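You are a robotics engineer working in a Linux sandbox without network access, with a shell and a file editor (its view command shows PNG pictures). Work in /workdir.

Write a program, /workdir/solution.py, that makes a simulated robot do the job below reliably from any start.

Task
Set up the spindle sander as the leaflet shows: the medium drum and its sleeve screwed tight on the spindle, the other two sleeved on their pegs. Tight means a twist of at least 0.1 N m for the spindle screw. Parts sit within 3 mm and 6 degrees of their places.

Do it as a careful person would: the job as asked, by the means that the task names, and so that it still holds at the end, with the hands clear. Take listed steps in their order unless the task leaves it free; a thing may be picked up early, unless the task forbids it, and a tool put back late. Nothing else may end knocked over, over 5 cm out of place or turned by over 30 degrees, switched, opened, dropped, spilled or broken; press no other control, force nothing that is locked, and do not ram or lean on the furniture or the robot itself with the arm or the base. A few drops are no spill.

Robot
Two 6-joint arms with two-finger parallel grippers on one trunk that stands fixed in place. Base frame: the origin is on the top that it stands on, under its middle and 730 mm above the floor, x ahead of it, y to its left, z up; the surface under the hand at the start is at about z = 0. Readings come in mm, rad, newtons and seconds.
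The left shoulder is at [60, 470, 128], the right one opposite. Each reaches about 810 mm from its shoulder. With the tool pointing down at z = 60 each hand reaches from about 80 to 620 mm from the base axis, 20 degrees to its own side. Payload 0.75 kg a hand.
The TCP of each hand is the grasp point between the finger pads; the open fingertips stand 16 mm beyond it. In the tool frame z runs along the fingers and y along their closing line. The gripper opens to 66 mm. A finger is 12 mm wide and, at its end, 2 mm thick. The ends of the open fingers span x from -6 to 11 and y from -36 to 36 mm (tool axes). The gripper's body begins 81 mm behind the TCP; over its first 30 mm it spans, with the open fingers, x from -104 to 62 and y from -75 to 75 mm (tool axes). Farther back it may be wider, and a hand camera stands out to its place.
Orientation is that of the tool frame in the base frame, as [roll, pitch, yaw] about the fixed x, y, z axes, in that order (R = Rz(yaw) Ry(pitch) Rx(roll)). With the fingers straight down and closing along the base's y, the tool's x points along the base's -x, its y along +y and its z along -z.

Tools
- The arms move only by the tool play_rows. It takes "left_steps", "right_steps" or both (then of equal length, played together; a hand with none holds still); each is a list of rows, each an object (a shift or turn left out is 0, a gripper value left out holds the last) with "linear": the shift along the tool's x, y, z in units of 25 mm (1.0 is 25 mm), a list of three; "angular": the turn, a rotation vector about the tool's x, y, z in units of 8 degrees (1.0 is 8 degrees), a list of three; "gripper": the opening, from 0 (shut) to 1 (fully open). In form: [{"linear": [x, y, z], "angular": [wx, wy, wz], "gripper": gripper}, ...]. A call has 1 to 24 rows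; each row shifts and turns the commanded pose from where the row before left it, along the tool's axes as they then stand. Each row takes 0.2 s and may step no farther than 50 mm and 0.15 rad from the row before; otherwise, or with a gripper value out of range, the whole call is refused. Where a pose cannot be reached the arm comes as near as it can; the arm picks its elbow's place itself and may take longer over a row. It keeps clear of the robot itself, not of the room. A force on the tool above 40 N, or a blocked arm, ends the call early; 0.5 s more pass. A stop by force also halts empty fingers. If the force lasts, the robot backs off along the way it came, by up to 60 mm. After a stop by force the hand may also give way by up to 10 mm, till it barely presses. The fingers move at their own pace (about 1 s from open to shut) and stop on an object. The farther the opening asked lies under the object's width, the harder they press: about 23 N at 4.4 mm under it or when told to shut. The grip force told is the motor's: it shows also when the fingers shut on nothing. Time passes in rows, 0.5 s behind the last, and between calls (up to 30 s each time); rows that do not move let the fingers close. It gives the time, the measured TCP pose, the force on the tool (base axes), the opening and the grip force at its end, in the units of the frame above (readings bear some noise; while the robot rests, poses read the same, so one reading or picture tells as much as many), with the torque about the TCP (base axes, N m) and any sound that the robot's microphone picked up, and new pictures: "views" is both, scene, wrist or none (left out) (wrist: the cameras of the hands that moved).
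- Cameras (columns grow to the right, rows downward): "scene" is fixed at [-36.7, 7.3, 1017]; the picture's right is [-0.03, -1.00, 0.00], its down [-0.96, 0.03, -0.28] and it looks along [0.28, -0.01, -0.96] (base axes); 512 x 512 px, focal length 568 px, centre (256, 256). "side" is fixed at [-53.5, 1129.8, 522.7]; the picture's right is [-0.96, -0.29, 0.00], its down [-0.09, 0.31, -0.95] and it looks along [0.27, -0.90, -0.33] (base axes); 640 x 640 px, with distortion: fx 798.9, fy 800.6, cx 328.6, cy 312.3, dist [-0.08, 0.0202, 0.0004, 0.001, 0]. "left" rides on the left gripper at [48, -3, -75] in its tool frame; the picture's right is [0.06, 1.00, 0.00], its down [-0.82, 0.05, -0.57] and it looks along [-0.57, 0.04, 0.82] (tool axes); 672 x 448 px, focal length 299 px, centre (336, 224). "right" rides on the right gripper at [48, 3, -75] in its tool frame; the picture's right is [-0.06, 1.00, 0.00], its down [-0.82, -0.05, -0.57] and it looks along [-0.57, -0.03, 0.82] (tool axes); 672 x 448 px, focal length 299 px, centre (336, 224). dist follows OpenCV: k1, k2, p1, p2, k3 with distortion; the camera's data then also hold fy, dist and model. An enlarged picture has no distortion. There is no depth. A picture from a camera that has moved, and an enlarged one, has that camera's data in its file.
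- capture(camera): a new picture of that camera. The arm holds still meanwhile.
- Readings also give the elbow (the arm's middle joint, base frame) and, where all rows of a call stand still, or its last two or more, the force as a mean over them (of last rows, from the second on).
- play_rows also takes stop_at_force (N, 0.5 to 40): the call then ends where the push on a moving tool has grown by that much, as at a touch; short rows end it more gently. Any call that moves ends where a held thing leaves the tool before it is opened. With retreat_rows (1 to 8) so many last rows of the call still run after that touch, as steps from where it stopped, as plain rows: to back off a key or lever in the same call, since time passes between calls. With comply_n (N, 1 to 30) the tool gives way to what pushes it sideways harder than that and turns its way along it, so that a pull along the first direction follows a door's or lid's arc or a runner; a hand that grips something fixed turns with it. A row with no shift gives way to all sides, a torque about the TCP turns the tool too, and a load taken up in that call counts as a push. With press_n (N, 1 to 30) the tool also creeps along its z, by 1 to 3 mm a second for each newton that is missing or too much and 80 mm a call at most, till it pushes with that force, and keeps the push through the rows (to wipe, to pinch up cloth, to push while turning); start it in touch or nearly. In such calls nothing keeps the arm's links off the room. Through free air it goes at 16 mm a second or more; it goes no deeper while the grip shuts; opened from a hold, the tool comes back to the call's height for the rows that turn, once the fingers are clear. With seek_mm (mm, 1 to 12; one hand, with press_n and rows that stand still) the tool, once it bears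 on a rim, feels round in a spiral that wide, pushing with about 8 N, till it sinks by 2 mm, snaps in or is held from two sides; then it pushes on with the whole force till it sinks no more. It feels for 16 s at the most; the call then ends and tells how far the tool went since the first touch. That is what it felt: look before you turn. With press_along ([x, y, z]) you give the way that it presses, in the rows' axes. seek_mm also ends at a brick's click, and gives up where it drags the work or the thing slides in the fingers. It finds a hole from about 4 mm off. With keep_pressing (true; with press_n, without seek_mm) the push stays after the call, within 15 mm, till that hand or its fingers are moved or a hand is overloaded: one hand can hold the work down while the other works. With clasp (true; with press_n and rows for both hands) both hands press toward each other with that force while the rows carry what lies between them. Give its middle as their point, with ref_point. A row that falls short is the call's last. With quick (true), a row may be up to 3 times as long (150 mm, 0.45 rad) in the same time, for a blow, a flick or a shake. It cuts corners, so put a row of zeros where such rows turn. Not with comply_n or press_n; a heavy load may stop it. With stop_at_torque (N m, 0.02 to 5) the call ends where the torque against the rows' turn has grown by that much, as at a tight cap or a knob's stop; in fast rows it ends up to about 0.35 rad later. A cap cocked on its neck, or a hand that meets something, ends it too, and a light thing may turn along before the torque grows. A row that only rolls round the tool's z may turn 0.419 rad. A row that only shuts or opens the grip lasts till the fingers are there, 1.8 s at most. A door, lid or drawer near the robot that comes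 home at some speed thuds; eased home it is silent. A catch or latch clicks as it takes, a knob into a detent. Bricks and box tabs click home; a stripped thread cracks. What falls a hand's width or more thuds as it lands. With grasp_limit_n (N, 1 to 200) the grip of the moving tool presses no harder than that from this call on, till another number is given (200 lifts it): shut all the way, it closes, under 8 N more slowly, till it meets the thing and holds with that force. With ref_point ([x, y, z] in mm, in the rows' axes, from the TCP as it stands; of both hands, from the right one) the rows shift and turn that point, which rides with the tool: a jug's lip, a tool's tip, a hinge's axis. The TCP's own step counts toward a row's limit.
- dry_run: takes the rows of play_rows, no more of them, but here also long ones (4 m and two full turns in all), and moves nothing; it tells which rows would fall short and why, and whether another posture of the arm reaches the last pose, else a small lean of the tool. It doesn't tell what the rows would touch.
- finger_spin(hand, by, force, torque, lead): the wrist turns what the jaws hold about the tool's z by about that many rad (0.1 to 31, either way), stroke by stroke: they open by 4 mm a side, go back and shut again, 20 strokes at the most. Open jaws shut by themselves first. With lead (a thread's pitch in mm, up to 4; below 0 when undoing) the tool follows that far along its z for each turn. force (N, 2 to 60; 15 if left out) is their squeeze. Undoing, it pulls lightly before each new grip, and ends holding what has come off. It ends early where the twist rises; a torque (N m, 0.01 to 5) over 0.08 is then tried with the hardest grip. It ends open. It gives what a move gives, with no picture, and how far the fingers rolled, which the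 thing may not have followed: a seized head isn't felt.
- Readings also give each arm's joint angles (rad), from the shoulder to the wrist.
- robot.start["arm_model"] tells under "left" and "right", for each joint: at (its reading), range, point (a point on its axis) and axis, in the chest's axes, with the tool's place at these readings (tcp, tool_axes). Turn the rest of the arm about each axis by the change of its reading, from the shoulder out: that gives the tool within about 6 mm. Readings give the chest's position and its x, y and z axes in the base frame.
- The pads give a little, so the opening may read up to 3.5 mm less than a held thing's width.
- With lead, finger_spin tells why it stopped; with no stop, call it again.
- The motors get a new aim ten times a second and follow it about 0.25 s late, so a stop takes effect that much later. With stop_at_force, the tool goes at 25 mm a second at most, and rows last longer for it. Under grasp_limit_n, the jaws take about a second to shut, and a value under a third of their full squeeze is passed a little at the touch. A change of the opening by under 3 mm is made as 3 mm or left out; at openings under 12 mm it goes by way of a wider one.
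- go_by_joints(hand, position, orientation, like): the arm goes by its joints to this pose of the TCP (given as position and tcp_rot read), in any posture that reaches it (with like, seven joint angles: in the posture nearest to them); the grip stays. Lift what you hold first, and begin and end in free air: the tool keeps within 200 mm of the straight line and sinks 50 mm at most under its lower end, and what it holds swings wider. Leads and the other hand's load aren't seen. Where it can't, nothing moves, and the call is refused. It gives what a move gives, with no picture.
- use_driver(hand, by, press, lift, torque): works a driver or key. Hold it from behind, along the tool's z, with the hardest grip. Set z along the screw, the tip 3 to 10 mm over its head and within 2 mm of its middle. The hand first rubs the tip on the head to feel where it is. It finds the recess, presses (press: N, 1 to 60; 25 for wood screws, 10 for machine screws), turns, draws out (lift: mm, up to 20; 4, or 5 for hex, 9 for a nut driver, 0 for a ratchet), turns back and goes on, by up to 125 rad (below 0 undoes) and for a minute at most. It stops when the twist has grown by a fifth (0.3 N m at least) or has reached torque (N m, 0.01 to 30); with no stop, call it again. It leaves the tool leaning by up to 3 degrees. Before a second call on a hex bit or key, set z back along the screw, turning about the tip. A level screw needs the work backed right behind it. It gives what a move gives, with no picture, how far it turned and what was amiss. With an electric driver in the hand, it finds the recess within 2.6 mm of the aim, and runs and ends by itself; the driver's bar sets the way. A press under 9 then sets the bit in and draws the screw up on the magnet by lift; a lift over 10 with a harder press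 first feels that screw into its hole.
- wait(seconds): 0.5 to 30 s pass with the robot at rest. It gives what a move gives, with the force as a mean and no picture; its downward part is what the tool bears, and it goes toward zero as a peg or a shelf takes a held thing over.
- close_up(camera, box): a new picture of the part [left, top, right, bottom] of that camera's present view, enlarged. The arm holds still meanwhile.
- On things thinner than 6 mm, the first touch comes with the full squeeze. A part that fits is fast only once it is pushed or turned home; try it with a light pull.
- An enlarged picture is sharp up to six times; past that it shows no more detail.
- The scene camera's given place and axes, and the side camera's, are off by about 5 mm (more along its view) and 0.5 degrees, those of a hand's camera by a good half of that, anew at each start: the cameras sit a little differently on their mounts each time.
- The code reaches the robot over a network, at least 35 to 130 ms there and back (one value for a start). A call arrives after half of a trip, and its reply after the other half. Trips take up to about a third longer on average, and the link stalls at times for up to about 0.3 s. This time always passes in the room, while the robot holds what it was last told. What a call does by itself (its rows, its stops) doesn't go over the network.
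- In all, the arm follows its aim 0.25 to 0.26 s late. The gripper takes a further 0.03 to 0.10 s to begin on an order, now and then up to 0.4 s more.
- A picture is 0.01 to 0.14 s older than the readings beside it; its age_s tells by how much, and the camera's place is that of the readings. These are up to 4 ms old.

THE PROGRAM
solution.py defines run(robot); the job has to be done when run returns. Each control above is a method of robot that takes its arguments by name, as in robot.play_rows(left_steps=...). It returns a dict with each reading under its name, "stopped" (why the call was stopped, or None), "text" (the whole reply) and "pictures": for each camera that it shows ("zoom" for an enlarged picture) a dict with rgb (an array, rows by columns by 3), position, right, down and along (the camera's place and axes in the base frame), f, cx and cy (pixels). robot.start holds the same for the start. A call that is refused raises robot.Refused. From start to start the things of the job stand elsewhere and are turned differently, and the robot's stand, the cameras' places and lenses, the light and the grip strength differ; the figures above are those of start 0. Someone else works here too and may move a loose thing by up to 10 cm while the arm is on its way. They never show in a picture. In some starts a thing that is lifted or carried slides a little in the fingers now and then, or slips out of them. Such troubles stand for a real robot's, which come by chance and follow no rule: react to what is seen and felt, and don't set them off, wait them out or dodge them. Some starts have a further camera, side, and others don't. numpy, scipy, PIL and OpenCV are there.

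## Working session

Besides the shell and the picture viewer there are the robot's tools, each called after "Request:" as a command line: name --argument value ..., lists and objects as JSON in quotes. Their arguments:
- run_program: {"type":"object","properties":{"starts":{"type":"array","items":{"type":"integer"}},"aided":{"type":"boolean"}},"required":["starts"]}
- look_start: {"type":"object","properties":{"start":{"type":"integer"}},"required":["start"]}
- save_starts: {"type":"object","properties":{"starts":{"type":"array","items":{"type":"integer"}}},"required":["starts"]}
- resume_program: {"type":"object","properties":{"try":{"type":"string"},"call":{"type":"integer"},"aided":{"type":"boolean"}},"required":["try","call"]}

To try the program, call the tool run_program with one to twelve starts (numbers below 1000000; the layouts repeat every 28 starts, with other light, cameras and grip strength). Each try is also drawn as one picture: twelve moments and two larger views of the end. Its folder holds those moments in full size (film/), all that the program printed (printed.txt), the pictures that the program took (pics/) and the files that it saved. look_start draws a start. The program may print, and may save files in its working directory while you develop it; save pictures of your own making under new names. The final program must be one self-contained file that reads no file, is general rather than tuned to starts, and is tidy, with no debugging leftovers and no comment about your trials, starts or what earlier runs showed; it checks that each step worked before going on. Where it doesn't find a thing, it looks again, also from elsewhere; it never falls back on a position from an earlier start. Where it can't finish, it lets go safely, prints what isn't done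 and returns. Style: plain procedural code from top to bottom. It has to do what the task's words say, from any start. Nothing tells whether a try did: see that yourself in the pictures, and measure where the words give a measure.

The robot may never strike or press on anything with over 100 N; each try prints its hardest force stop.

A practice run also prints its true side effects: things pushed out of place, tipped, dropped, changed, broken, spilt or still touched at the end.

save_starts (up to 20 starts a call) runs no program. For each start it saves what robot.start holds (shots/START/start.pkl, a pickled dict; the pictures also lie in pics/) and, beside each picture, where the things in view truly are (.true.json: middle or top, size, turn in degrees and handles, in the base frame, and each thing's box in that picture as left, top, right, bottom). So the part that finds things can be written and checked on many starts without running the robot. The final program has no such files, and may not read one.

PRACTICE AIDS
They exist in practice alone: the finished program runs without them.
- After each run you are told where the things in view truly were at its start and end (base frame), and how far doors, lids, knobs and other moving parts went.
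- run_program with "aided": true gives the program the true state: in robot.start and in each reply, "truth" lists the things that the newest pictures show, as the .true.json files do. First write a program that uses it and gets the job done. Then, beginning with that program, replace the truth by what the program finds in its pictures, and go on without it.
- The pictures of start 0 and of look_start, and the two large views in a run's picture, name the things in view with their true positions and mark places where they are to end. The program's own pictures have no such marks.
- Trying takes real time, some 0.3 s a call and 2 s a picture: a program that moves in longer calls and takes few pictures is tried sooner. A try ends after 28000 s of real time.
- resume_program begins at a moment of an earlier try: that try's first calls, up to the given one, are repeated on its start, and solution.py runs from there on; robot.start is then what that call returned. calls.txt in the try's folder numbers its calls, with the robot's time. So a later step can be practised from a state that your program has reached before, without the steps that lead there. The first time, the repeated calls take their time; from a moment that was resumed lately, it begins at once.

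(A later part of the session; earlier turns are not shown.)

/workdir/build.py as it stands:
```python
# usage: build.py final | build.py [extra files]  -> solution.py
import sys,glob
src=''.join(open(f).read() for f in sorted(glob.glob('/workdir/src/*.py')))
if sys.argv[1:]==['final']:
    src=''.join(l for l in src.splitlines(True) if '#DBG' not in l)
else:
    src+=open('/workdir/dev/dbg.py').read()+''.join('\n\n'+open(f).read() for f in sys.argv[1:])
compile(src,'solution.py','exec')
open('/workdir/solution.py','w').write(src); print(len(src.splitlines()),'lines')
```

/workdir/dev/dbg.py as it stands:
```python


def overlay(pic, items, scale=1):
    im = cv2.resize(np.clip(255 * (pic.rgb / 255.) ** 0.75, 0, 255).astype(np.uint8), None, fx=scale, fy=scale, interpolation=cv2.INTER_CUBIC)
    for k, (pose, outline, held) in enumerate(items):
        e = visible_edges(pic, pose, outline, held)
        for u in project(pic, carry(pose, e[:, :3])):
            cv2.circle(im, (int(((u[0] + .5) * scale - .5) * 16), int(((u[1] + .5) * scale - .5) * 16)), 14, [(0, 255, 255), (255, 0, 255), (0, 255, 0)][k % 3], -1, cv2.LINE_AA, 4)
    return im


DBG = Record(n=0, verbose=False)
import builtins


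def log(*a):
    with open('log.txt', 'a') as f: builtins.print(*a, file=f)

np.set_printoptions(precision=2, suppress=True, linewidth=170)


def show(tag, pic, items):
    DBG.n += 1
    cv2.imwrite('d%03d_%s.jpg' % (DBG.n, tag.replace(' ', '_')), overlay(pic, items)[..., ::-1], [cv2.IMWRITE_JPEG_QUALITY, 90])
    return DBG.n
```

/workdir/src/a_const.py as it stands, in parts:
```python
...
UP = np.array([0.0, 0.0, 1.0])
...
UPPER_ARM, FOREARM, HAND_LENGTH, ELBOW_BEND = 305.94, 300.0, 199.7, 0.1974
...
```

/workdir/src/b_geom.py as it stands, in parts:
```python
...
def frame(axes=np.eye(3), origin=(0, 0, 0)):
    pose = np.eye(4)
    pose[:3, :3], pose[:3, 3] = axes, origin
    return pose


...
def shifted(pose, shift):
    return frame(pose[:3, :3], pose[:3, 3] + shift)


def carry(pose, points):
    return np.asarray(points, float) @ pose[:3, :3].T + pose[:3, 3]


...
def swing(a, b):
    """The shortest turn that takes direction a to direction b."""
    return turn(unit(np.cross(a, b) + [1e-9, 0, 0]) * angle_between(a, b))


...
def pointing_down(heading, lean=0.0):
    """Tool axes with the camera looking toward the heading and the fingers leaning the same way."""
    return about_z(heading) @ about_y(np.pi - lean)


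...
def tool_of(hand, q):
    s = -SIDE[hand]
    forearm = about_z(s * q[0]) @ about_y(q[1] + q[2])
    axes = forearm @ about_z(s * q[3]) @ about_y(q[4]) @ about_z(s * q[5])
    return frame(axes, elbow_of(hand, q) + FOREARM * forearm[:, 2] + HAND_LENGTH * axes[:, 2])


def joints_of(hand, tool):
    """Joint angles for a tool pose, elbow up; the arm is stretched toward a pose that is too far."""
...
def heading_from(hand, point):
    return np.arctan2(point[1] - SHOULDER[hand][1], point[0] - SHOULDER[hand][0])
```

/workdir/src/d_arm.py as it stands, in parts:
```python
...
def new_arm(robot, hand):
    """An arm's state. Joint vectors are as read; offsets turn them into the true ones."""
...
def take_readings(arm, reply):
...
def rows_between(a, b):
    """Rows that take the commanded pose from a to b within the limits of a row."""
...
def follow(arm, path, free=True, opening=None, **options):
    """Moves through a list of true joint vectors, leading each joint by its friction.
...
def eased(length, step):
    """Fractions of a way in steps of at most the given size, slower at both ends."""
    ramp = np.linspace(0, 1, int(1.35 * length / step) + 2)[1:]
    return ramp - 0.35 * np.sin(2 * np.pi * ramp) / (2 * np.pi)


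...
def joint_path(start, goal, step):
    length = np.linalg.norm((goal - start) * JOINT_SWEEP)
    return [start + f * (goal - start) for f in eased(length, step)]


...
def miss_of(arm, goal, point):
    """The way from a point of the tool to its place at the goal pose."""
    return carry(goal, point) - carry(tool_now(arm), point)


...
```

Request:
run_program --starts '[0,3]'

```text
start 0: the program ran to its end; ended at 89 s after 84 calls; force stops 0; side effects: none; picture: runs/008_start0/film.png
truly, at the start (base frame, mm): spindle sander middle [281.0, -39.0, 82.0], turned -89.0 degrees; bottom washer middle [354.0, 155.0, 23.0], turned -89.0 degrees; medium rubber drum middle [425.0, -25.0, 47.0], turned 12.0 degrees; medium sanding sleeve middle [309.0, 324.0, 47.0], turned -42.0 degrees; small rubber drum middle [164.0, -151.0, 47.0], turned 176.0 degrees; small sanding sleeve middle [293.0, -229.0, 47.0], turned 69.0 degrees; large rubber drum middle [180.0, -250.0, 47.0], turned 97.0 degrees; large sanding sleeve middle [416.0, -250.0, 47.0], turned -121.0 degrees; throat ring middle [347.0, 240.0, 26.0], turned -89.0 degrees; clamp disc middle [267.0, -320.0, 17.0], turned 31.0 degrees; spindle screw middle [266.0, 268.0, 16.0], turned 11.0 degrees; spindle sander board middle [321.0, -36.0, 12.0], turned -89.0 degrees; electric cross screwdriver middle [424.0, -374.0, 171.0], turned -89.0 degrees; way bar (green end pushed in: it drives in; red: o middle [420.0, -374.0, 120.0], slid to 5.0 (shut -5.0, open 5.0); electric cross screwdriver shaft middle [425.0, -374.0, 67.0], turned to -0.0 degrees (shut 0.0, open 360.0); tool block middle [425.0, -374.0, 47.0], turned -89.0 degrees
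truly, at the end (base frame, mm): spindle sander middle [281.0, -39.0, 82.0], turned -89.0 degrees; bottom washer middle [354.0, 155.0, 23.0], turned -89.0 degrees; medium rubber drum middle [425.0, -25.0, 47.0], turned 12.0 degrees; medium sanding sleeve middle [309.0, 324.0, 47.0], turned -42.0 degrees; small rubber drum middle [164.0, -151.0, 47.0], turned 176.0 degrees; small sanding sleeve middle [293.0, -229.0, 47.0], turned 69.0 degrees; large rubber drum middle [180.0, -250.0, 47.0], turned 97.0 degrees; large sanding sleeve middle [416.0, -250.0, 47.0], turned -121.0 degrees; throat ring middle [347.0, 240.0, 26.0], turned -89.0 degrees; clamp disc middle [267.0, -320.0, 17.0], turned 31.0 degrees; spindle screw middle [266.0, 268.0, 16.0], turned 11.0 degrees; electric cross screwdriver middle [424.0, -374.0, 171.0], turned -89.0 degrees; way bar (green end pushed in: it drives in; red: o middle [420.0, -374.0, 120.0], slid to 5.0 (shut -5.0, open 5.0); electric cross screwdriver shaft middle [425.0, -374.0, 67.0], turned to -0.0 degrees (shut 0.0, open 360.0); tool block middle [425.0, -374.0, 47.0], turned -89.0 degrees; spindle sander board middle [321.0, -36.0, 12.0], turned -89.0 degrees
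truly, parts that move: way bar (green end pushed in: it drives in; red: o slides from -5 (shut) to 5 (open) mm: 5 at the start, 5 to 5 on the way, 5 at the end; electric cross screwdriver shaft turns from 0 (shut) to 360 (open) degrees: -0 at the start, -0 to -0 on the way, -0 at the end

start 3: the program ran to its end; ended at 104 s after 98 calls; force stops 0; side effects: none; picture: runs/008_start3/film.png
truly, at the start (base frame, mm): spindle sander middle [227.0, 38.0, 82.0], turned -105.0 degrees; bottom washer middle [393.0, 162.0, 23.0], turned -92.0 degrees; medium rubber drum middle [484.0, 331.0, 47.0], turned -163.0 degrees; medium sanding sleeve middle [463.0, -9.0, 47.0], turned -157.0 degrees; small rubber drum middle [370.0, -353.0, 47.0], turned -63.0 degrees; small sanding sleeve middle [337.0, -158.0, 47.0], turned 133.0 degrees; large rubber drum middle [442.0, -134.0, 47.0], turned 59.0 degrees; large sanding sleeve middle [470.0, -237.0, 47.0], turned -157.0 degrees; throat ring middle [391.0, 247.0, 26.0], turned -92.0 degrees; clamp disc middle [231.0, -207.0, 17.0], turned -158.0 degrees; spindle screw middle [472.0, -77.0, 16.0], turned 20.0 degrees; spindle sander board middle [351.0, -26.0, 12.0], turned -92.0 degrees; electric cross screwdriver middle [436.0, -370.0, 171.0], turned -92.0 degrees; way bar (green end pushed in: it drives in; red: o middle [431.0, -370.0, 120.0], slid to 5.0 (shut -5.0, open 5.0); electric cross screwdriver shaft middle [437.0, -370.0, 67.0], turned to -0.0 degrees (shut 0.0, open 360.0); tool block middle [437.0, -370.0, 47.0], turned -92.0 degrees
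truly, at the end (base frame, mm): spindle sander middle [227.0, 38.0, 82.0], turned -105.0 degrees; bottom washer middle [393.0, 162.0, 23.0], turned -92.0 degrees; medium rubber drum middle [484.0, 331.0, 47.0], turned -163.0 degrees; medium sanding sleeve middle [463.0, -9.0, 47.0], turned -157.0 degrees; small rubber drum middle [370.0, -353.0, 47.0], turned -63.0 degrees; small sanding sleeve middle [337.0, -158.0, 47.0], turned 133.0 degrees; large rubber drum middle [442.0, -134.0, 47.0], turned 59.0 degrees; large sanding sleeve middle [470.0, -237.0, 47.0], turned -157.0 degrees; throat ring middle [391.0, 247.0, 26.0], turned -92.0 degrees; clamp disc middle [231.0, -207.0, 17.0], turned -158.0 degrees; spindle screw middle [472.0, -77.0, 16.0], turned 20.0 degrees; electric cross screwdriver middle [436.0, -370.0, 171.0], turned -92.0 degrees; way bar (green end pushed in: it drives in; red: o middle [431.0, -370.0, 120.0], slid to 5.0 (shut -5.0, open 5.0); electric cross screwdriver shaft middle [437.0, -370.0, 67.0], turned to -0.0 degrees (shut 0.0, open 360.0); tool block middle [437.0, -370.0, 47.0], turned -92.0 degrees; spindle sander board middle [351.0, -26.0, 12.0], turned -92.0 degrees
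truly, parts that move: way bar (green end pushed in: it drives in; red: o slides from -5 (shut) to 5 (open) mm: 5 at the start, 5 to 5 on the way, 5 at the end; electric cross screwdriver shaft turns from 0 (shut) to 360 (open) degrees: -0 at the start, -0 to -0 on the way, -0 at the end
```

```bash
cd /workdir && cut -c1-150 runs/008_start3/log.txt | sed 's/  */ /g' | head -58; tail -12 runs/008_start3/log.txt | cut -c1-600
```

```text
target 0 [ 1.07 -0.75 1.15] 9.4
 settle 0 [-3.69 1.07 3.39] 0.17 [ -0.7 -16.6 12.15 3. -5.37 -1.71] [-1. -1. 1. 1. -1. -1.] [ 0.26 -1.84 4.41 -0.6 -2.9 1.4 ]
 settle 1 [-0.2 -1.94 1.86] 0.25 [ 1.45 -13.71 1.14 3. -1.65 -1.07] [ 1. -1. 1. 1. 1. 1.] [-0.99 -3.13 2.89 -0.36 -2.15 -0.61]
 settle 2 [ 0.75 -1.65 -1.21] 0.14 [ 1.59 -8.82 -2.87 3. -4.93 -1.07] [ 1. 1. -1. 1. 1. 1.] [ 0.31 -2.7 4.44 -0.41 -4.13 1.69]
 settle 3 [ 0.18 2.31 -2.38] 0.74 [ 1.59 -8.82 -2.87 3. -0.81 -1.07] [ 1. 1. -1. 1. -1. 1.] [-0.09 -1.98 4.29 0.28 -1.81 2.55]
 settle 4 [ 0.25 0.89 -2.38] 0.47 [ 1.59 -8.82 -2.87 4.45 1.74 -1.07] [ 1. 1. -1. -1. 1. 1.] [-0.59 -2.24 3.68 -0.78 -0.76 1.52]
 settle 5 [ 0.48 -0.73 -2.4 ] 0.3 [ 1.59 -8.82 -2.87 4.09 -1.65 -1.07] [ 1. 1. -1. -1. 1. 1.] [-0.35 -2.99 5.59 -0.71 -4.85 1.6 ]
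 settle 6 [-1.2 0.32 -3.89] 0.71 [ 1.59 -8.82 -2.87 4.09 -2.95 -1.07] [ 1. 1. -1. -1. -1. 1.] [-0.13 -2.1 3.47 -0.88 -1.51 3.48]
 settle 7 [-0.27 0.78 -3.88] 0.57 [ 1.59 -8.82 -2.87 3.64 0.15 -1.07] [ 1. 1. -1. 1. 1. 1.] [ 0.43 -1.48 2.44 -0.88 -2.22 2.37]
 settle 8 [-0.27 0.78 -3.88] 0.57 [ 1.59 -8.82 -2.87 3.64 3.25 -1.07] [ 1. 1. -1. 1. 1. 1.] [-0.21 -0.91 2.16 1.16 -1.56 1.89]
 settle 9 [ 1.35 -2.48 -3.91] 0.42 [ 1.59 -8.82 -2.87 3.64 -7.65 -1.07] [ 1. 1. -1. 1. 1. 1.] [-0.08 -0.76 1.91 -0.48 -1.41 1.81]
 small
 settle 0 [ 1.19 0.9 -3.79] 0.56 [ 1.59 -8.82 -2.87 3.64 -4.36 -1.07] [ 1. 1. -1. 1. -1. 1.] [ 0.19 -3.14 3.23 0.08 -2.44 2.45]
 settle 1 [ 2.68 0.22 -1.35] 0.12 [-2.44 -5.28 -2.87 1.64 -6.99 -2.61] [-1. 1. -1. 1. 1. -1.] [ 0.41 -1.28 0.94 -0.4 -0.1 2.96]
 settle 2 [-2.59 0.73 -0.45] 0.45 [ 0.52 -4.75 -2.87 3.64 -0.61 0.84] [-1. 1. -1. -1. -1. -1.] [ 0.51 -0.42 1.94 0.25 -0.89 2.78]
 settle 3 [ 1.26 -1.4 1.46] 0.6 [-0.52 -4.75 -2.87 3.64 -8.23 2.3 ] [ 1. 1. -1. 1. 1. 1.] [-1.55 -3.54 4.51 0.81 -1.4 0.93]
 settle 4 [-1.63 2.67 2.51] 0.41 [-0.52 -4.75 -2.87 4.72 3.87 2.3 ] [ 1. 1. -1. -1. -1. 1.] [-0.66 -2.99 2.31 -0.82 -1.64 1.47]
 settle 5 [ 0.69 -1.39 2.44] 0.66 [-0.52 -4.75 -2.87 4.73 -2.28 2.3 ] [ 1. 1. -1. 1. 1. 1.] [-0.83 -2.39 1.66 0.61 -1.64 -0.55]
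 settle 6 [0.29 1.65 3.09] 0.02 [-0.52 -4.75 -2.87 4.73 4.8 2.3 ] [ 1. 1. -1. 1. -1. 1.] [-1.16 -3.08 2.77 0.55 -2.11 0.29]
 settle 7 [ 1.56 -2.62 3.3 ] 1.01 [-0.52 -4.75 -2.87 3.91 -6.07 2.3 ] [ 1. 1. -1. -1. 1. 1.] [-0.18 -3.48 3.85 -0.23 -1.71 -0.07]
 settle 8 [-0.76 -0.3 3.37] 0.51 [-0.52 -4.75 -2.87 7.05 -5.64 2.3 ] [ 1. 1. -1. -1. -1. 1.] [-1.12 -2.1 1.51 0.48 -0.67 -0.25]
 settle 9 [-0.3 1.1 3.39] 0.19 [-0.52 -4.75 -2.87 6.14 -5.64 2.3 ] [ 1. 1. -1. 1. -1. 1.] [ 0.24 -2.54 2.22 -0.6 -1. 1.37]
 down [0.4 1.44 0.39] [ 2.7 -5. 2.8] [ -2.56 -11.29 6.61 5.29 -5.77 1.76]
 down [-0.34 0.77 2.9 ] [ 3.3 -6.9 1. ] [ -1.59 -14.75 2.64 5.29 1.25 3.21]
 down [-0.51 -0.49 0.04] [ 3.3 -6. 1.9] [ 1.37 -11.98 -2.04 2.29 4.76 4.67]
 down [ 0.15 -0.89 -0.27] [ 1.6 -2.3 0.9] [ 0.33 -9.84 -4.68 5.29 3.86 4.13]
 up [ 1.5 -0.14 -4.61] [-3.5 5.8 -2.4]
target 1 [-1.48 -0.2 0.52] 35.8
 settle 0 [ 0.5 -0.28 -1.34] 0.27 [-0.57 0.95 -1.82 6.29 -0.01 -1.82] [-1. 1. 1. 1. -1. 1.] [ 0.81 -1.22 1.41 -0.15 -0.2 0.95]
 settle 1 [-0.58 0.34 -0.44] 0.47 [-0.57 0.95 -1.82 4.88 5.32 -1.82] [-1. 1. 1. -1. -1. 1.] [ 0.98 -1.36 2.96 -1.44 -2.45 0.22]
 settle 2 [ 0.09 -1.41 0.15] 0.17 [-0.57 0.95 -1.82 6.48 2.3 -1.82] [-1. 1. 1. 1. 1. 1.] [ 0.59 0.36 1.69 0.42 0.69 -0.34]
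 settle 3 [ 0.32 -0.55 1.53] 0.3 [-0.57 0.95 -1.82 6.07 2.17 -1.82] [-1. 1. 1. 1. -1. 1.] [ 0.43 -1.95 0.1 0.04 0.27 1.34]
 settle 4 [ 0.32 -0.55 1.53] 0.3 [-0.57 0.95 -1.82 6.07 -0.21 -1.82] [-1. 1. 1. 1. -1. 1.] [ 0.43 -1.92 0.4 0.04 -0.06 1.33]
 settle 5 [0.15 1.33 1.53] 0.63 [-0.57 0.95 -1.82 6.07 4.41 -1.82] [-1. 1. 1. 1. -1. 1.] [ 0.08 -1.86 1.03 0.8 -0.49 0.66]
 settle 6 [-0.54 0.24 1.54] 0.36 [-0.57 0.95 -1.82 7.71 5.93 -1.82] [-1. 1. 1. -1. 1. 1.] [ 0.77 -1.76 1.52 -1.74 0.98 2.05]
 settle 7 [ 0.82 -0.42 2.12] 0.41 [-0.57 0.95 -1.82 5.3 5.49 -1.82] [-1. 1. 1. 1. 1. 1.] [ 0.46 -2.16 1.73 -1.78 0.25 1.33]
 settle 8 [-1.05 -0.58 2.14] 0.21 [-0.57 0.95 -1.82 9.94 4.88 -1.82] [-1. 1. 1. -1. -1. 1.] [ 0.49 -2.02 3.21 0.64 -1.66 1.82]
 settle 9 [1.03 0.49 2.11] 0.58 [-0.57 0.95 -1.82 5.49 4.88 -1.82] [-1. 1. 1. 1. -1. 1.] [ 1.39 -1.29 1.94 -1.31 -0.98 1.99]
 small
 settle 0 [-1.06 0.24 2.14] 0.41 [-0.57 0.95 -1.82 7.16 4.88 -1.82] [-1. 1. 1. -1. -1. 1.] [ 0.6 -0.87 2.04 -0.5 -1. 1.73]
 settle 1 [ 0.51 -1.68 2.19] 0.6 [-0.27 -2.94 -4.1 7.16 0.64 -4.29] [ 1. 1. -1. -1. 1. -1.] [-0.53 -1.49 1.93 -1.4 -1.01 1.99]
 settle 2 [-0.64 0.99 1.63] 0.12 [-0.27 -6.83 -4.38 7.16 5.41 -0.75] [ 1. -1. -1. -1. -1. -1.] [-0.11 -1.41 3.13 -0.57 -1.13 0.56]
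 settle 3 [ 1.22 -0.25 -0.37] 0.19 [-0.27 -5.72 -4.38 4.16 3.17 -1.22] [ 1. -1. -1. 1. 1. 1.] [ 1.22 -1.28 1.89 -0.39 -0.46 0.38]
 settle 4 [ 0.04 0.69 -0.35] 0.21 [-0.27 -5.72 -4.38 3.14 5.65 -1.22] [ 1. -1. -1. -1. -1. 1.] [ 1.95 -3. 2.48 -0.91 -1.19 1.44]
 settle 5 [-1.49 -0.39 -1.73] 0.45 [-0.27 -5.72 -4.38 9.09 4.05 -1.22] [ 1. -1. -1. -1. 1. 1.] [ 1.36 -2.1 3.27 -1.08 -1.93 1.53]
 settle 6 [ 0.46 0.33 -2.52] 0.34 [-0.27 -5.72 -4.38 9.94 4.05 -1.22] [ 1. -1. -1. 1. 1. 1.] [-0.22 -1.17 2.99 -0.15 0.04 1.39]
 settle 7 [ 0.22 0.24 -2.52] 0.36 [-0.27 -5.72 -4.38 8.85 4.05 -1.22] [ 1. -1. -1. -1. 1. 1.] [-0.62 -1.57 3.19 0.06 -0.38 1.05]
 down [ 1.93 1.57 -1.36] [-0.5 -1. 1.6] [-2.97 0.39 -7.94 3.85 11.09 -1.69]
 down [-1.23 -1.49 -0.98] [ 0. -1.1 2.2] [-0.67 3.6 -8.9 6.85 8.43 -0.16]
 down [ 0.1 0.52 -0.32] [ 0.4 -0.9 2.4] [-1.37 1. -4.37 6.85 5.09 1.37]
 down [ 0.64 0.53 -1.84] [ 0.4 -1.1 0.7] [-2.07 -0.31 3.54 6.85 -2.91 2.9 ]
 up [ 0.44 -1.5 3.67] [ 0.6 0.6 -2.4]
target 2 [-0.77 -0.11 -1.84] 59.8
 settle 0 [1.15 1.97 4.83] 0.3 [ -2.89 -14.89 5.37 1.85 -1.39 1.24] [ 1. -1. 1. 1. -1. -1.] [-1.11 -0.42 2.22 -0.7 -0.19 1.58]
 settle 1 [ 0.51 -1.17 1.02] 0.08 [ -2.45 -10.57 -5.13 1.85 3.39 2.65] [-1. -1. -1. -1. 1. 1.] [ 0.92 -0.99 1.88 -1.27 -1.32 1.23]
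 settle 2 [-0.76 2.16 -1.07] 0.74 [ -2.45 -10.57 -5.13 -0.31 5.6 2.65] [-1. -1. -1. 1. -1. 1.] [ 0.37 -2.19 4.54 -0.07 -3.35 0.93]
 settle 3 [-0.28 -1.35 -4.27] 0.17 [-2.45 -8.25 5.37 2.69 -7.62 2.65] [-1. 1. -1. -1. 1. 1.] [ 0.46 -2.38 3.49 -2.31 -2.47 0.4 ]
 settle 4 [-1.25 2.94 -3.89] 0.8 [-2.45 -8.25 5.37 0.43 2.69 2.65] [-1. 1. -1. 1. -1. 1.] [-0.25 -3.53 5.18 0.18 -4.48 1.35]
right_position: [245.4, -474.0, 326.6]
right_tcp_rot: [3.123, 0.0, -3.138]
right_wrist_force: [-0.2, -0.4, 0.0]
right_mean force: [-0.04, -0.09, 0.23]
right_torque: [0.01, 0.05, 0.0]
right_grip_width: 66.0
right_gripper_force: 0.0
right_joint angles: [-0.042, -0.51, 0.0, 1.714, 0.019, 1.939, -0.038]
right_elbow: [-33.9, -466.0, 419.2]
chest position: [-0.0, -0.1, 128.0]
chest axes: [[1.0, 0.0, 0.0], [0.0, 1.0, 0.0], [0.0, 0.0, 1.0]]
taken
```

```bash
cd /workdir && grep -l "descend" runs/*/printed.txt; cut -c1-140 runs/006_start0/printed.txt | sed 's/  */ /g' | head -48
```

```text
runs/006_start0/printed.txt
0 4.0 [ 4. 4.1 7.3 13.3 21.7 21.8 20.5 14.9 10. 5.9 0.8 -2.1 -2.7 -5.8 -5.4 -4.2]
1 4.0 [ 3.5 4.1 9.3 9.9 11.6 12.4 14.5 14.5 14.4 15.3 14.7 13.3 12.2 11.1 12.3 12.9]
2 4.0 [ -4.2 -3.8 4. 5.4 6.8 7.7 3.7 6.8 -2.9 -3. -3.7 -4.4 -12.5 -13. -11.1 -10.5]
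3 6.0 [ -3.6 7.9 10.7 14.3 18.4 21. 16.2 15.2 3.9 3.2 -10.1 -12.8 -19.2 -17.3 -13.5 -9.9]
4 6.0 [ 9.4 17.6 17.6 27.8 27.8 24.9 15.5 18.7 9.2 5.7 2.6 -2.6 -12.2 -14.3 -8.5 -0.7]
5 6.0 [ 2. 4.8 16.3 18.6 23.5 23.3 23.3 20.3 19.1 8.5 5.4 -5.1 -5.3 -9.9 -10.1 -5.3]
none 78.1 [-3.02 15.96 3.81 0.99 2.78 -4.57] [ 1.34 0.05 -8.56]
none 79.1 [ -1.4 0.61 -14.67 -4.25 5.87 7.54] [ 1.86 -0.32 4.02]
none 80.0 [-4.03 20.92 -8.2 -2.84 -4.02 -4.44] [ 4.1 -2.63 -7.23]
none 81.0 [ 5.94 5.91 -8.09 -3.09 9.41 -4.51] [-1.92 -1. -0.36]
none 81.9 [ -1.32 6.74 -14.57 -5.08 2.17 -0.9 ] [ 2.61 -1.47 1.15]
none 82.9 [-2.47 6.32 13.35 -1.91 -2.21 5.27] [ 0.93 1.51 -6.92]
fast 85.2 [ 4.6 5.7 -7.31 -3.3 4.79 2.04] [-0.96 -1.36 -0.48]
fast 87.6 [ 1.83 3.61 -2.21 -2.86 9.86 -0.79] [-0.84 0.98 -1.06]
fast 90.0 [-0.25 7.98 -3.67 -3.06 -1.64 -0.17] [ 1.43 -1.09 -2.64]
fast 92.3 [ 0.51 7.44 5.59 -2.22 0.49 0.81] [ 0.11 0.22 -5.15]
fast 94.7 [ 4.52 4.17 -4.15 -3.01 9.32 6.27] [-1.72 -0.02 -0.76]
fast 97.0 [ 6.88 8.72 -8.35 -3.11 8.67 6.13] [-2.08 -1.62 -1.58]
slow 100.0 [ 0.4 8.32 -11.88 -0.56 12.43 -2.03] [ 0.02 -0.19 -0.34]
slow 102.9 [ 5.36 13.55 -14.47 -4.6 12.51 5.57] [-0.91 -1.69 -2. ]
slow 105.9 [ 2.64 11.41 -9.08 -1.2 11.41 1.01] [-0.77 -0.67 -2.64]
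slow 108.8 [ 2.26 9.65 1.3 -2.54 5.64 -2.48] [-0.67 0.1 -4.85]
slow 111.8 [-1.43 8.8 -9.97 -3.81 9.02 -0.07] [ 1.53 0.16 -1.14]
slow 114.7 [-0.37 6.24 -7.67 -1.36 5.82 3.02] [ 0.68 -0.35 -0.65]
descend 2
[ 4.18 18.43 -12.43 -1.63 7.6 3.47] [-0.4 -2.7 -4.9] [1.7, -4.2, 1.3]
[ 3.76 19.55 -10.84 -1.45 2.65 3.13] [ 0.1 -3.3 -5.9] [2.6, -5.4, 2.1]
[ 3.97 21.44 -13.44 -1.45 3.37 3.39] [ 0.2 -3.7 -6. ] [2.6, -5.9, 2.0]
[ 3.92 21.26 -11.79 -1.62 4.12 3.36] [ 0. -3.2 -6.4] [2.1, -6.4, 0.9]
[ 3.89 18.91 -9.09 -1.62 3.77 3.37] [-0.3 -2.6 -6.1] [3.1, -6.1, 1.3]
[ 4.59 16.19 -12.86 -2.55 5.26 5.14] [-0.3 -2.9 -3.7] [3.3, -4.0, 1.0]
descend 5
[ 3.13 7.55 -21.24 -1.69 11.13 2.44] [-0.1 -2.2 2.8] [0.8, -2.7, 1.7]
[ 3.03 11.13 -17.74 -0.73 9.06 3.49] [-0.1 -2.5 0.1] [1.7, -2.5, 1.3]
[ 3.34 14.63 -18.49 -1.84 8.91 3.73] [ 0.2 -2.9 -1.3] [1.9, -3.9, 1.4]
[ 3.2 15.62 -16.65 -1.09 7.95 3.68] [ 0.1 -2.9 -2.3] [2.1, -4.0, 2.1]
[ 3.02 15.72 -14.47 -1.09 5.66 3.53] [ 0.2 -2.9 -3. ] [1.7, -3.7, 0.0]
[ 2.77 14.79 -9.34 -1.27 3.69 3.3 ] [ 0. -2.2 -4.1] [2.7, -4.6, 0.8]
descend 15
[ 3.4 6.34 -4.55 -2.23 2.33 2.65] [-0.6 -1.3 -1.6] [2.2, -3.8, 2.7]
[ 3.52 9.26 -14.12 -2.22 8.99 2.83] [-0.4 -1.8 -0.1] [2.1, -3.1, 0.9]
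[ 3.77 11.56 -10.64 -2.57 7.67 3.1 ] [-0.5 -1.7 -2.2] [2.0, -4.4, 2.0]
[ 3.72 13.96 -6.34 -1.61 5.98 4.16] [-0.8 -1.5 -4.6] [2.6, -5.5, 1.3]
[ 3.66 14.58 -11.67 -1.82 7.53 3.14] [-0.4 -2.1 -3.3] [2.4, -4.9, 1.1]
[ 3.05 13.82 -3.79 -1.63 3.56 2.58] [-0.6 -1.2 -5.3] [2.9, -5.3, 0.6]
[ 47.21 -3.47 -75.19] [-57.29 3.39 81.89]
[ 47.21 -3.32 -75.69] [-57.31 3.38 81.88]
[ 47.16 -3.24 -75.39] [-57.25 3.18 81.93]
```

```bash
cd /workdir && cat > dev/x2.py <<'E'
def raw(arm, poses):
    rows = []; T = tool_of(arm.hand, arm.aim)
    for U in poses: rows += rows_between(T, U); T = U
    arm.aim = joints_of(arm.hand, T)
    take_readings(arm, arm.robot.play_rows(**{arm.hand + '_steps': rows}))
def run(robot):
    import pickle
    L, R = new_arm(robot, 'left'), new_arm(robot, 'right')
    follow(R, joint_path(R.q, joints_of('right', frame(pointing_down(0), [250, -470, 330])), 40))
    rng = np.random.default_rng(1); pt = np.array([3, 0, 60.]); out = []
    def err(G): return (miss_of(L, G, pt) + carry(G, pt) - carry(tool_of('left', L.q2), pt)) / 2
    for k, (x, y) in enumerate([(280, 30), (220, 100), (330, 160)]):
        for s in range(5):
            G = frame(pointing_down(heading_from('left', (x, y)) + rng.uniform(-1, 1)), [x + rng.uniform(-20, 20), y + rng.uniform(-20, 20), 190])
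            raw(L, [tool_of('left', q) for q in joint_path(L.aim, joints_of('left', shifted(G, 30 * UP)), 40)])
            raw(L, [shifted(G, (30 - 30 * f) * UP) for f in eased(30, 8)])
            E = [err(G)]; Q = [(L.q, L.q2, L.aim)]
            for i in range(8):
                e = E[-1] * [1, 1, 0]; A = tool_of('left', L.aim)
                w = carry(A, [0, 0, -HAND_LENGTH]); p = carry(A, pt)
                def piv(d): Rm = swing(p - w, p + d - w); return frame(Rm, w - Rm @ w) @ A
                if s == 0: raw(L, [shifted(A, .6 * e)])
                if s == 1: raw(L, [piv(.6 * e)])
                if s == 2: raw(L, [shifted(A, .7 * e * f) for f in (.25, .5, .75, 1)])
                if s == 3: raw(L, [shifted(A, .6 * e + z * UP) for z in (6, 8, 5, 2, 0)])
                if s == 4: raw(L, [shifted(A, .7 * e + 4 * (1 - j / 8) * np.array([np.cos(j * np.pi / 2), np.sin(j * np.pi / 2), 0])) for j in range(9)])
                E.append(err(G)); Q.append((L.q, L.q2, L.aim))
            A = tool_of('left', L.aim); raw(L, [shifted(A, -z * UP) for z in (2, 4, 6)]); d = err(shifted(G, -6 * UP)) - E[-1]
            log(k, s, np.linalg.norm(np.array(E)[:, :2], axis=1).round(1), 'z', E[0][2].round(1), E[-1][2].round(1), 'down', d.round(1)); out.append((k, s, E, Q))
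    pickle.dump(out, open('o.pkl', 'wb'))
E
python3 build.py dev/x2.py
```

```text
605 lines
```

Request:
run_program --starts '[3]'

```text
start 3: the program ran to its end; ended at 256 s after 167 calls; force stops 0; side effects: none; picture: runs/009_start3/film.png
truly, at the start (base frame, mm): spindle sander middle [227.0, 38.0, 82.0], turned -105.0 degrees; bottom washer middle [393.0, 162.0, 23.0], turned -92.0 degrees; medium rubber drum middle [484.0, 331.0, 47.0], turned -163.0 degrees; medium sanding sleeve middle [463.0, -9.0, 47.0], turned -157.0 degrees; small rubber drum middle [370.0, -353.0, 47.0], turned -63.0 degrees; small sanding sleeve middle [337.0, -158.0, 47.0], turned 133.0 degrees; large rubber drum middle [442.0, -134.0, 47.0], turned 59.0 degrees; large sanding sleeve middle [470.0, -237.0, 47.0], turned -157.0 degrees; throat ring middle [391.0, 247.0, 26.0], turned -92.0 degrees; clamp disc middle [231.0, -207.0, 17.0], turned -158.0 degrees; spindle screw middle [472.0, -77.0, 16.0], turned 20.0 degrees; spindle sander board middle [351.0, -26.0, 12.0], turned -92.0 degrees; electric cross screwdriver middle [436.0, -370.0, 171.0], turned -92.0 degrees; way bar (green end pushed in: it drives in; red: o middle [431.0, -370.0, 120.0], slid to 5.0 (shut -5.0, open 5.0); electric cross screwdriver shaft middle [437.0, -370.0, 67.0], turned to -0.0 degrees (shut 0.0, open 360.0); tool block middle [437.0, -370.0, 47.0], turned -92.0 degrees
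truly, at the end (base frame, mm): spindle sander middle [227.0, 38.0, 82.0], turned -105.0 degrees; bottom washer middle [393.0, 162.0, 23.0], turned -92.0 degrees; medium rubber drum middle [484.0, 331.0, 47.0], turned -163.0 degrees; medium sanding sleeve middle [463.0, -9.0, 47.0], turned -157.0 degrees; small rubber drum middle [370.0, -353.0, 47.0], turned -63.0 degrees; small sanding sleeve middle [337.0, -158.0, 47.0], turned 133.0 degrees; large rubber drum middle [442.0, -134.0, 47.0], turned 59.0 degrees; large sanding sleeve middle [470.0, -237.0, 47.0], turned -157.0 degrees; throat ring middle [391.0, 247.0, 26.0], turned -92.0 degrees; clamp disc middle [231.0, -207.0, 17.0], turned -158.0 degrees; spindle screw middle [472.0, -77.0, 16.0], turned 20.0 degrees; electric cross screwdriver middle [436.0, -370.0, 171.0], turned -92.0 degrees; spindle sander board middle [351.0, -26.0, 12.0], turned -92.0 degrees; way bar (green end pushed in: it drives in; red: o middle [431.0, -370.0, 120.0], slid to 5.0 (shut -5.0, open 5.0); electric cross screwdriver shaft middle [437.0, -370.0, 67.0], turned to -0.0 degrees (shut 0.0, open 360.0); tool block middle [437.0, -370.0, 47.0], turned -92.0 degrees
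truly, parts that move: way bar (green end pushed in: it drives in; red: o slides from -5 (shut) to 5 (open) mm: 5 at the start, 5 to 5 on the way, 5 at the end; electric cross screwdriver shaft turns from 0 (shut) to 360 (open) degrees: -0 at the start, -0 to -0 on the way, -0 at the end
```

```bash
cd /workdir && sort -k2,2 -s runs/009_start3/log.txt; python3 - <<'E'
import pickle,numpy as np
np.set_printoptions(precision=1,suppress=True,linewidth=170)
o=pickle.load(open('/workdir/runs/009_start3/o.pkl','rb'))
for k,s,E,Q in o[5:7]:
    print(s)
    for e,(q,q2,a) in zip(E,Q): print(e,'q',((q-Q[0][0])*1000).round().astype(int),'aim',(a-Q[0][0])*1000)
E
```

```text
0 0 [2.3 2.2 1.9 0.7 1.2 1.5 1.7 1.3 1. ] z 8.4 4.5 down [-1.6  3.3 -5.2]
1 0 [3.  1.5 0.5 0.6 0.7 0.7 1.  1.3 0.5] z 0.7 -0.2 down [-0.8  3.9 -5.1]
2 0 [0.7 1.2 0.3 0.8 0.8 0.7 0.7 0.8 0.8] z -5.3 -0.4 down [-1.6  1.8 -4.8]
0 1 [3.1 1.5 0.9 1.2 1.7 1.  0.9 1.9 1.5] z 7.8 6.5 down [-1.4 -0.2 -2.4]
1 1 [0.7 0.7 0.7 0.5 0.1 0.4 0.4 0.5 0.4] z -0.1 1.1 down [-0.5 -0.6 -1.8]
2 1 [0.3 0.4 0.6 0.6 0.3 0.3 0.5 0.9 1.3] z -3.6 -1.8 down [-0.7  0.5 -1.2]
0 2 [1.9 0.9 0.6 0.9 1.8 1.2 1.1 1.2 0.8] z 7.2 2.1 down [-1.9  4.  -6.3]
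1 2 [1.2 1.3 1.2 1.1 0.6 0.3 0.4 0.4 0.5] z -1.1 0.4 down [-0.4  0.9 -3.6]
2 2 [4.  2.3 1.3 1.3 1.4 0.8 0.8 0.8 0.9] z -5.9 -1.9 down [-1.6  1.8 -3.1]
0 3 [0.5 0.6 0.6 0.8 0.5 0.7 1.4 0.9 0.5] z 8.4 5.0 down [ 0.4 -0.9  1.9]
1 3 [0.2 0.2 0.5 1.  0.7 0.4 1.  1.3 0.7] z -5.3 -3.4 down [ 0.2 -0.4 -0.3]
2 3 [1.  0.7 1.1 0.8 0.8 0.8 1.3 0.7 1.1] z 0.4 2.0 down [-0.4  0.6 -1.7]
0 4 [3.  2.4 0.9 0.7 0.6 0.8 1.2 0.2 0.7] z 7.8 1.8 down [-0.6  1.3 -1.8]
1 4 [3.  1.1 1.1 1.1 0.2 0.6 0.7 1.1 1.2] z 0.9 1.2 down [-0.8  1.7 -3.8]
2 4 [2.9 2.3 1.2 0.8 1.  0.8 1.1 1.1 0.9] z 0.1 0.5 down [-1.3  1.3 -3.3]
0
[-2.9 -0.7  0.7] q [0 0 0 0 0 0] aim [ 3.  -4.4  3.   7.  -2.1  3.3]
[-1.2 -0.9  1.8] q [ 4  0  4  0 -2  3] aim [ 7.4 -5.2  4.1  7.  -2.3  7.8]
[-0.  -0.5  2. ] q [ 7  0  4  0 -2  7] aim [ 9.6 -4.4  3.1  7.  -2.1  9.9]
[-0.  -0.6  2. ] q [ 7  0  4  0 -2  7] aim [ 9.9 -3.5  1.8  7.  -1.7 10.2]
[ 0.  -0.7  1.8] q [ 7 -1  4  0 -2  7] aim [10.2 -2.4  0.3  7.  -1.4 10.6]
[ 0.1 -0.7  1.8] q [ 7 -1  4  0 -2  7] aim [10.5 -1.1 -1.4  7.  -0.9 10.9]
[ 0.3 -1.   1.7] q [ 7 -1  4  0  0  7] aim [10.8  0.3 -3.3  7.  -0.4 11.1]
[ 0.4 -1.2  1.6] q [ 7 -1  4  0  1  8] aim [10.9  2.4 -6.1  7.   0.3 11.2]
[-0.2  0.4 -0.2] q [ 7  0 -3  0  3  8] aim [11.   5.1 -9.7  7.   1.2 11.3]
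1
[-0.6  0.5 -0.1] q [0 0 0 0 0 0] aim [-3.2 -1.   2.5  7.   0.  -4.9]
[-0.6  0.5 -0. ] q [0 0 0 0 0 0] aim [-3.2 -1.   2.5  7.8  1.6 -5. ]
[-0.6  0.4  0.3] q [ 0  0  2  0 -2  0] aim [-3.2 -1.   2.5  8.6  3.1 -5. ]
[-0.5 -0.1  0.8] q [ 0  0  4  0 -2  0] aim [-3.2 -1.   2.5  9.4  4.4 -5.1]
[0.1 0.1 0.9] q [ 0  0  4  2 -2 -2] aim [-3.2 -1.   2.5 10.4  4.6 -5.2]
[0.4 0.  0.9] q [ 0  0  4  4 -2 -2] aim [-3.2 -1.   2.5 10.1  4.6 -5.2]
[ 0.4 -0.   1. ] q [ 0  0  4  4 -2 -2] aim [-3.2 -1.   2.5  9.3  4.4 -5.1]
[ 0.5 -0.2  1.1] q [ 0  0  5  4 -2 -2] aim [-3.2 -1.   2.5  8.5  4.  -5. ]
[-0.  -0.4  1.1] q [-2  0  5  4 -2 -3] aim [-3.2 -1.   2.5  7.7  3.2 -5. ]
```

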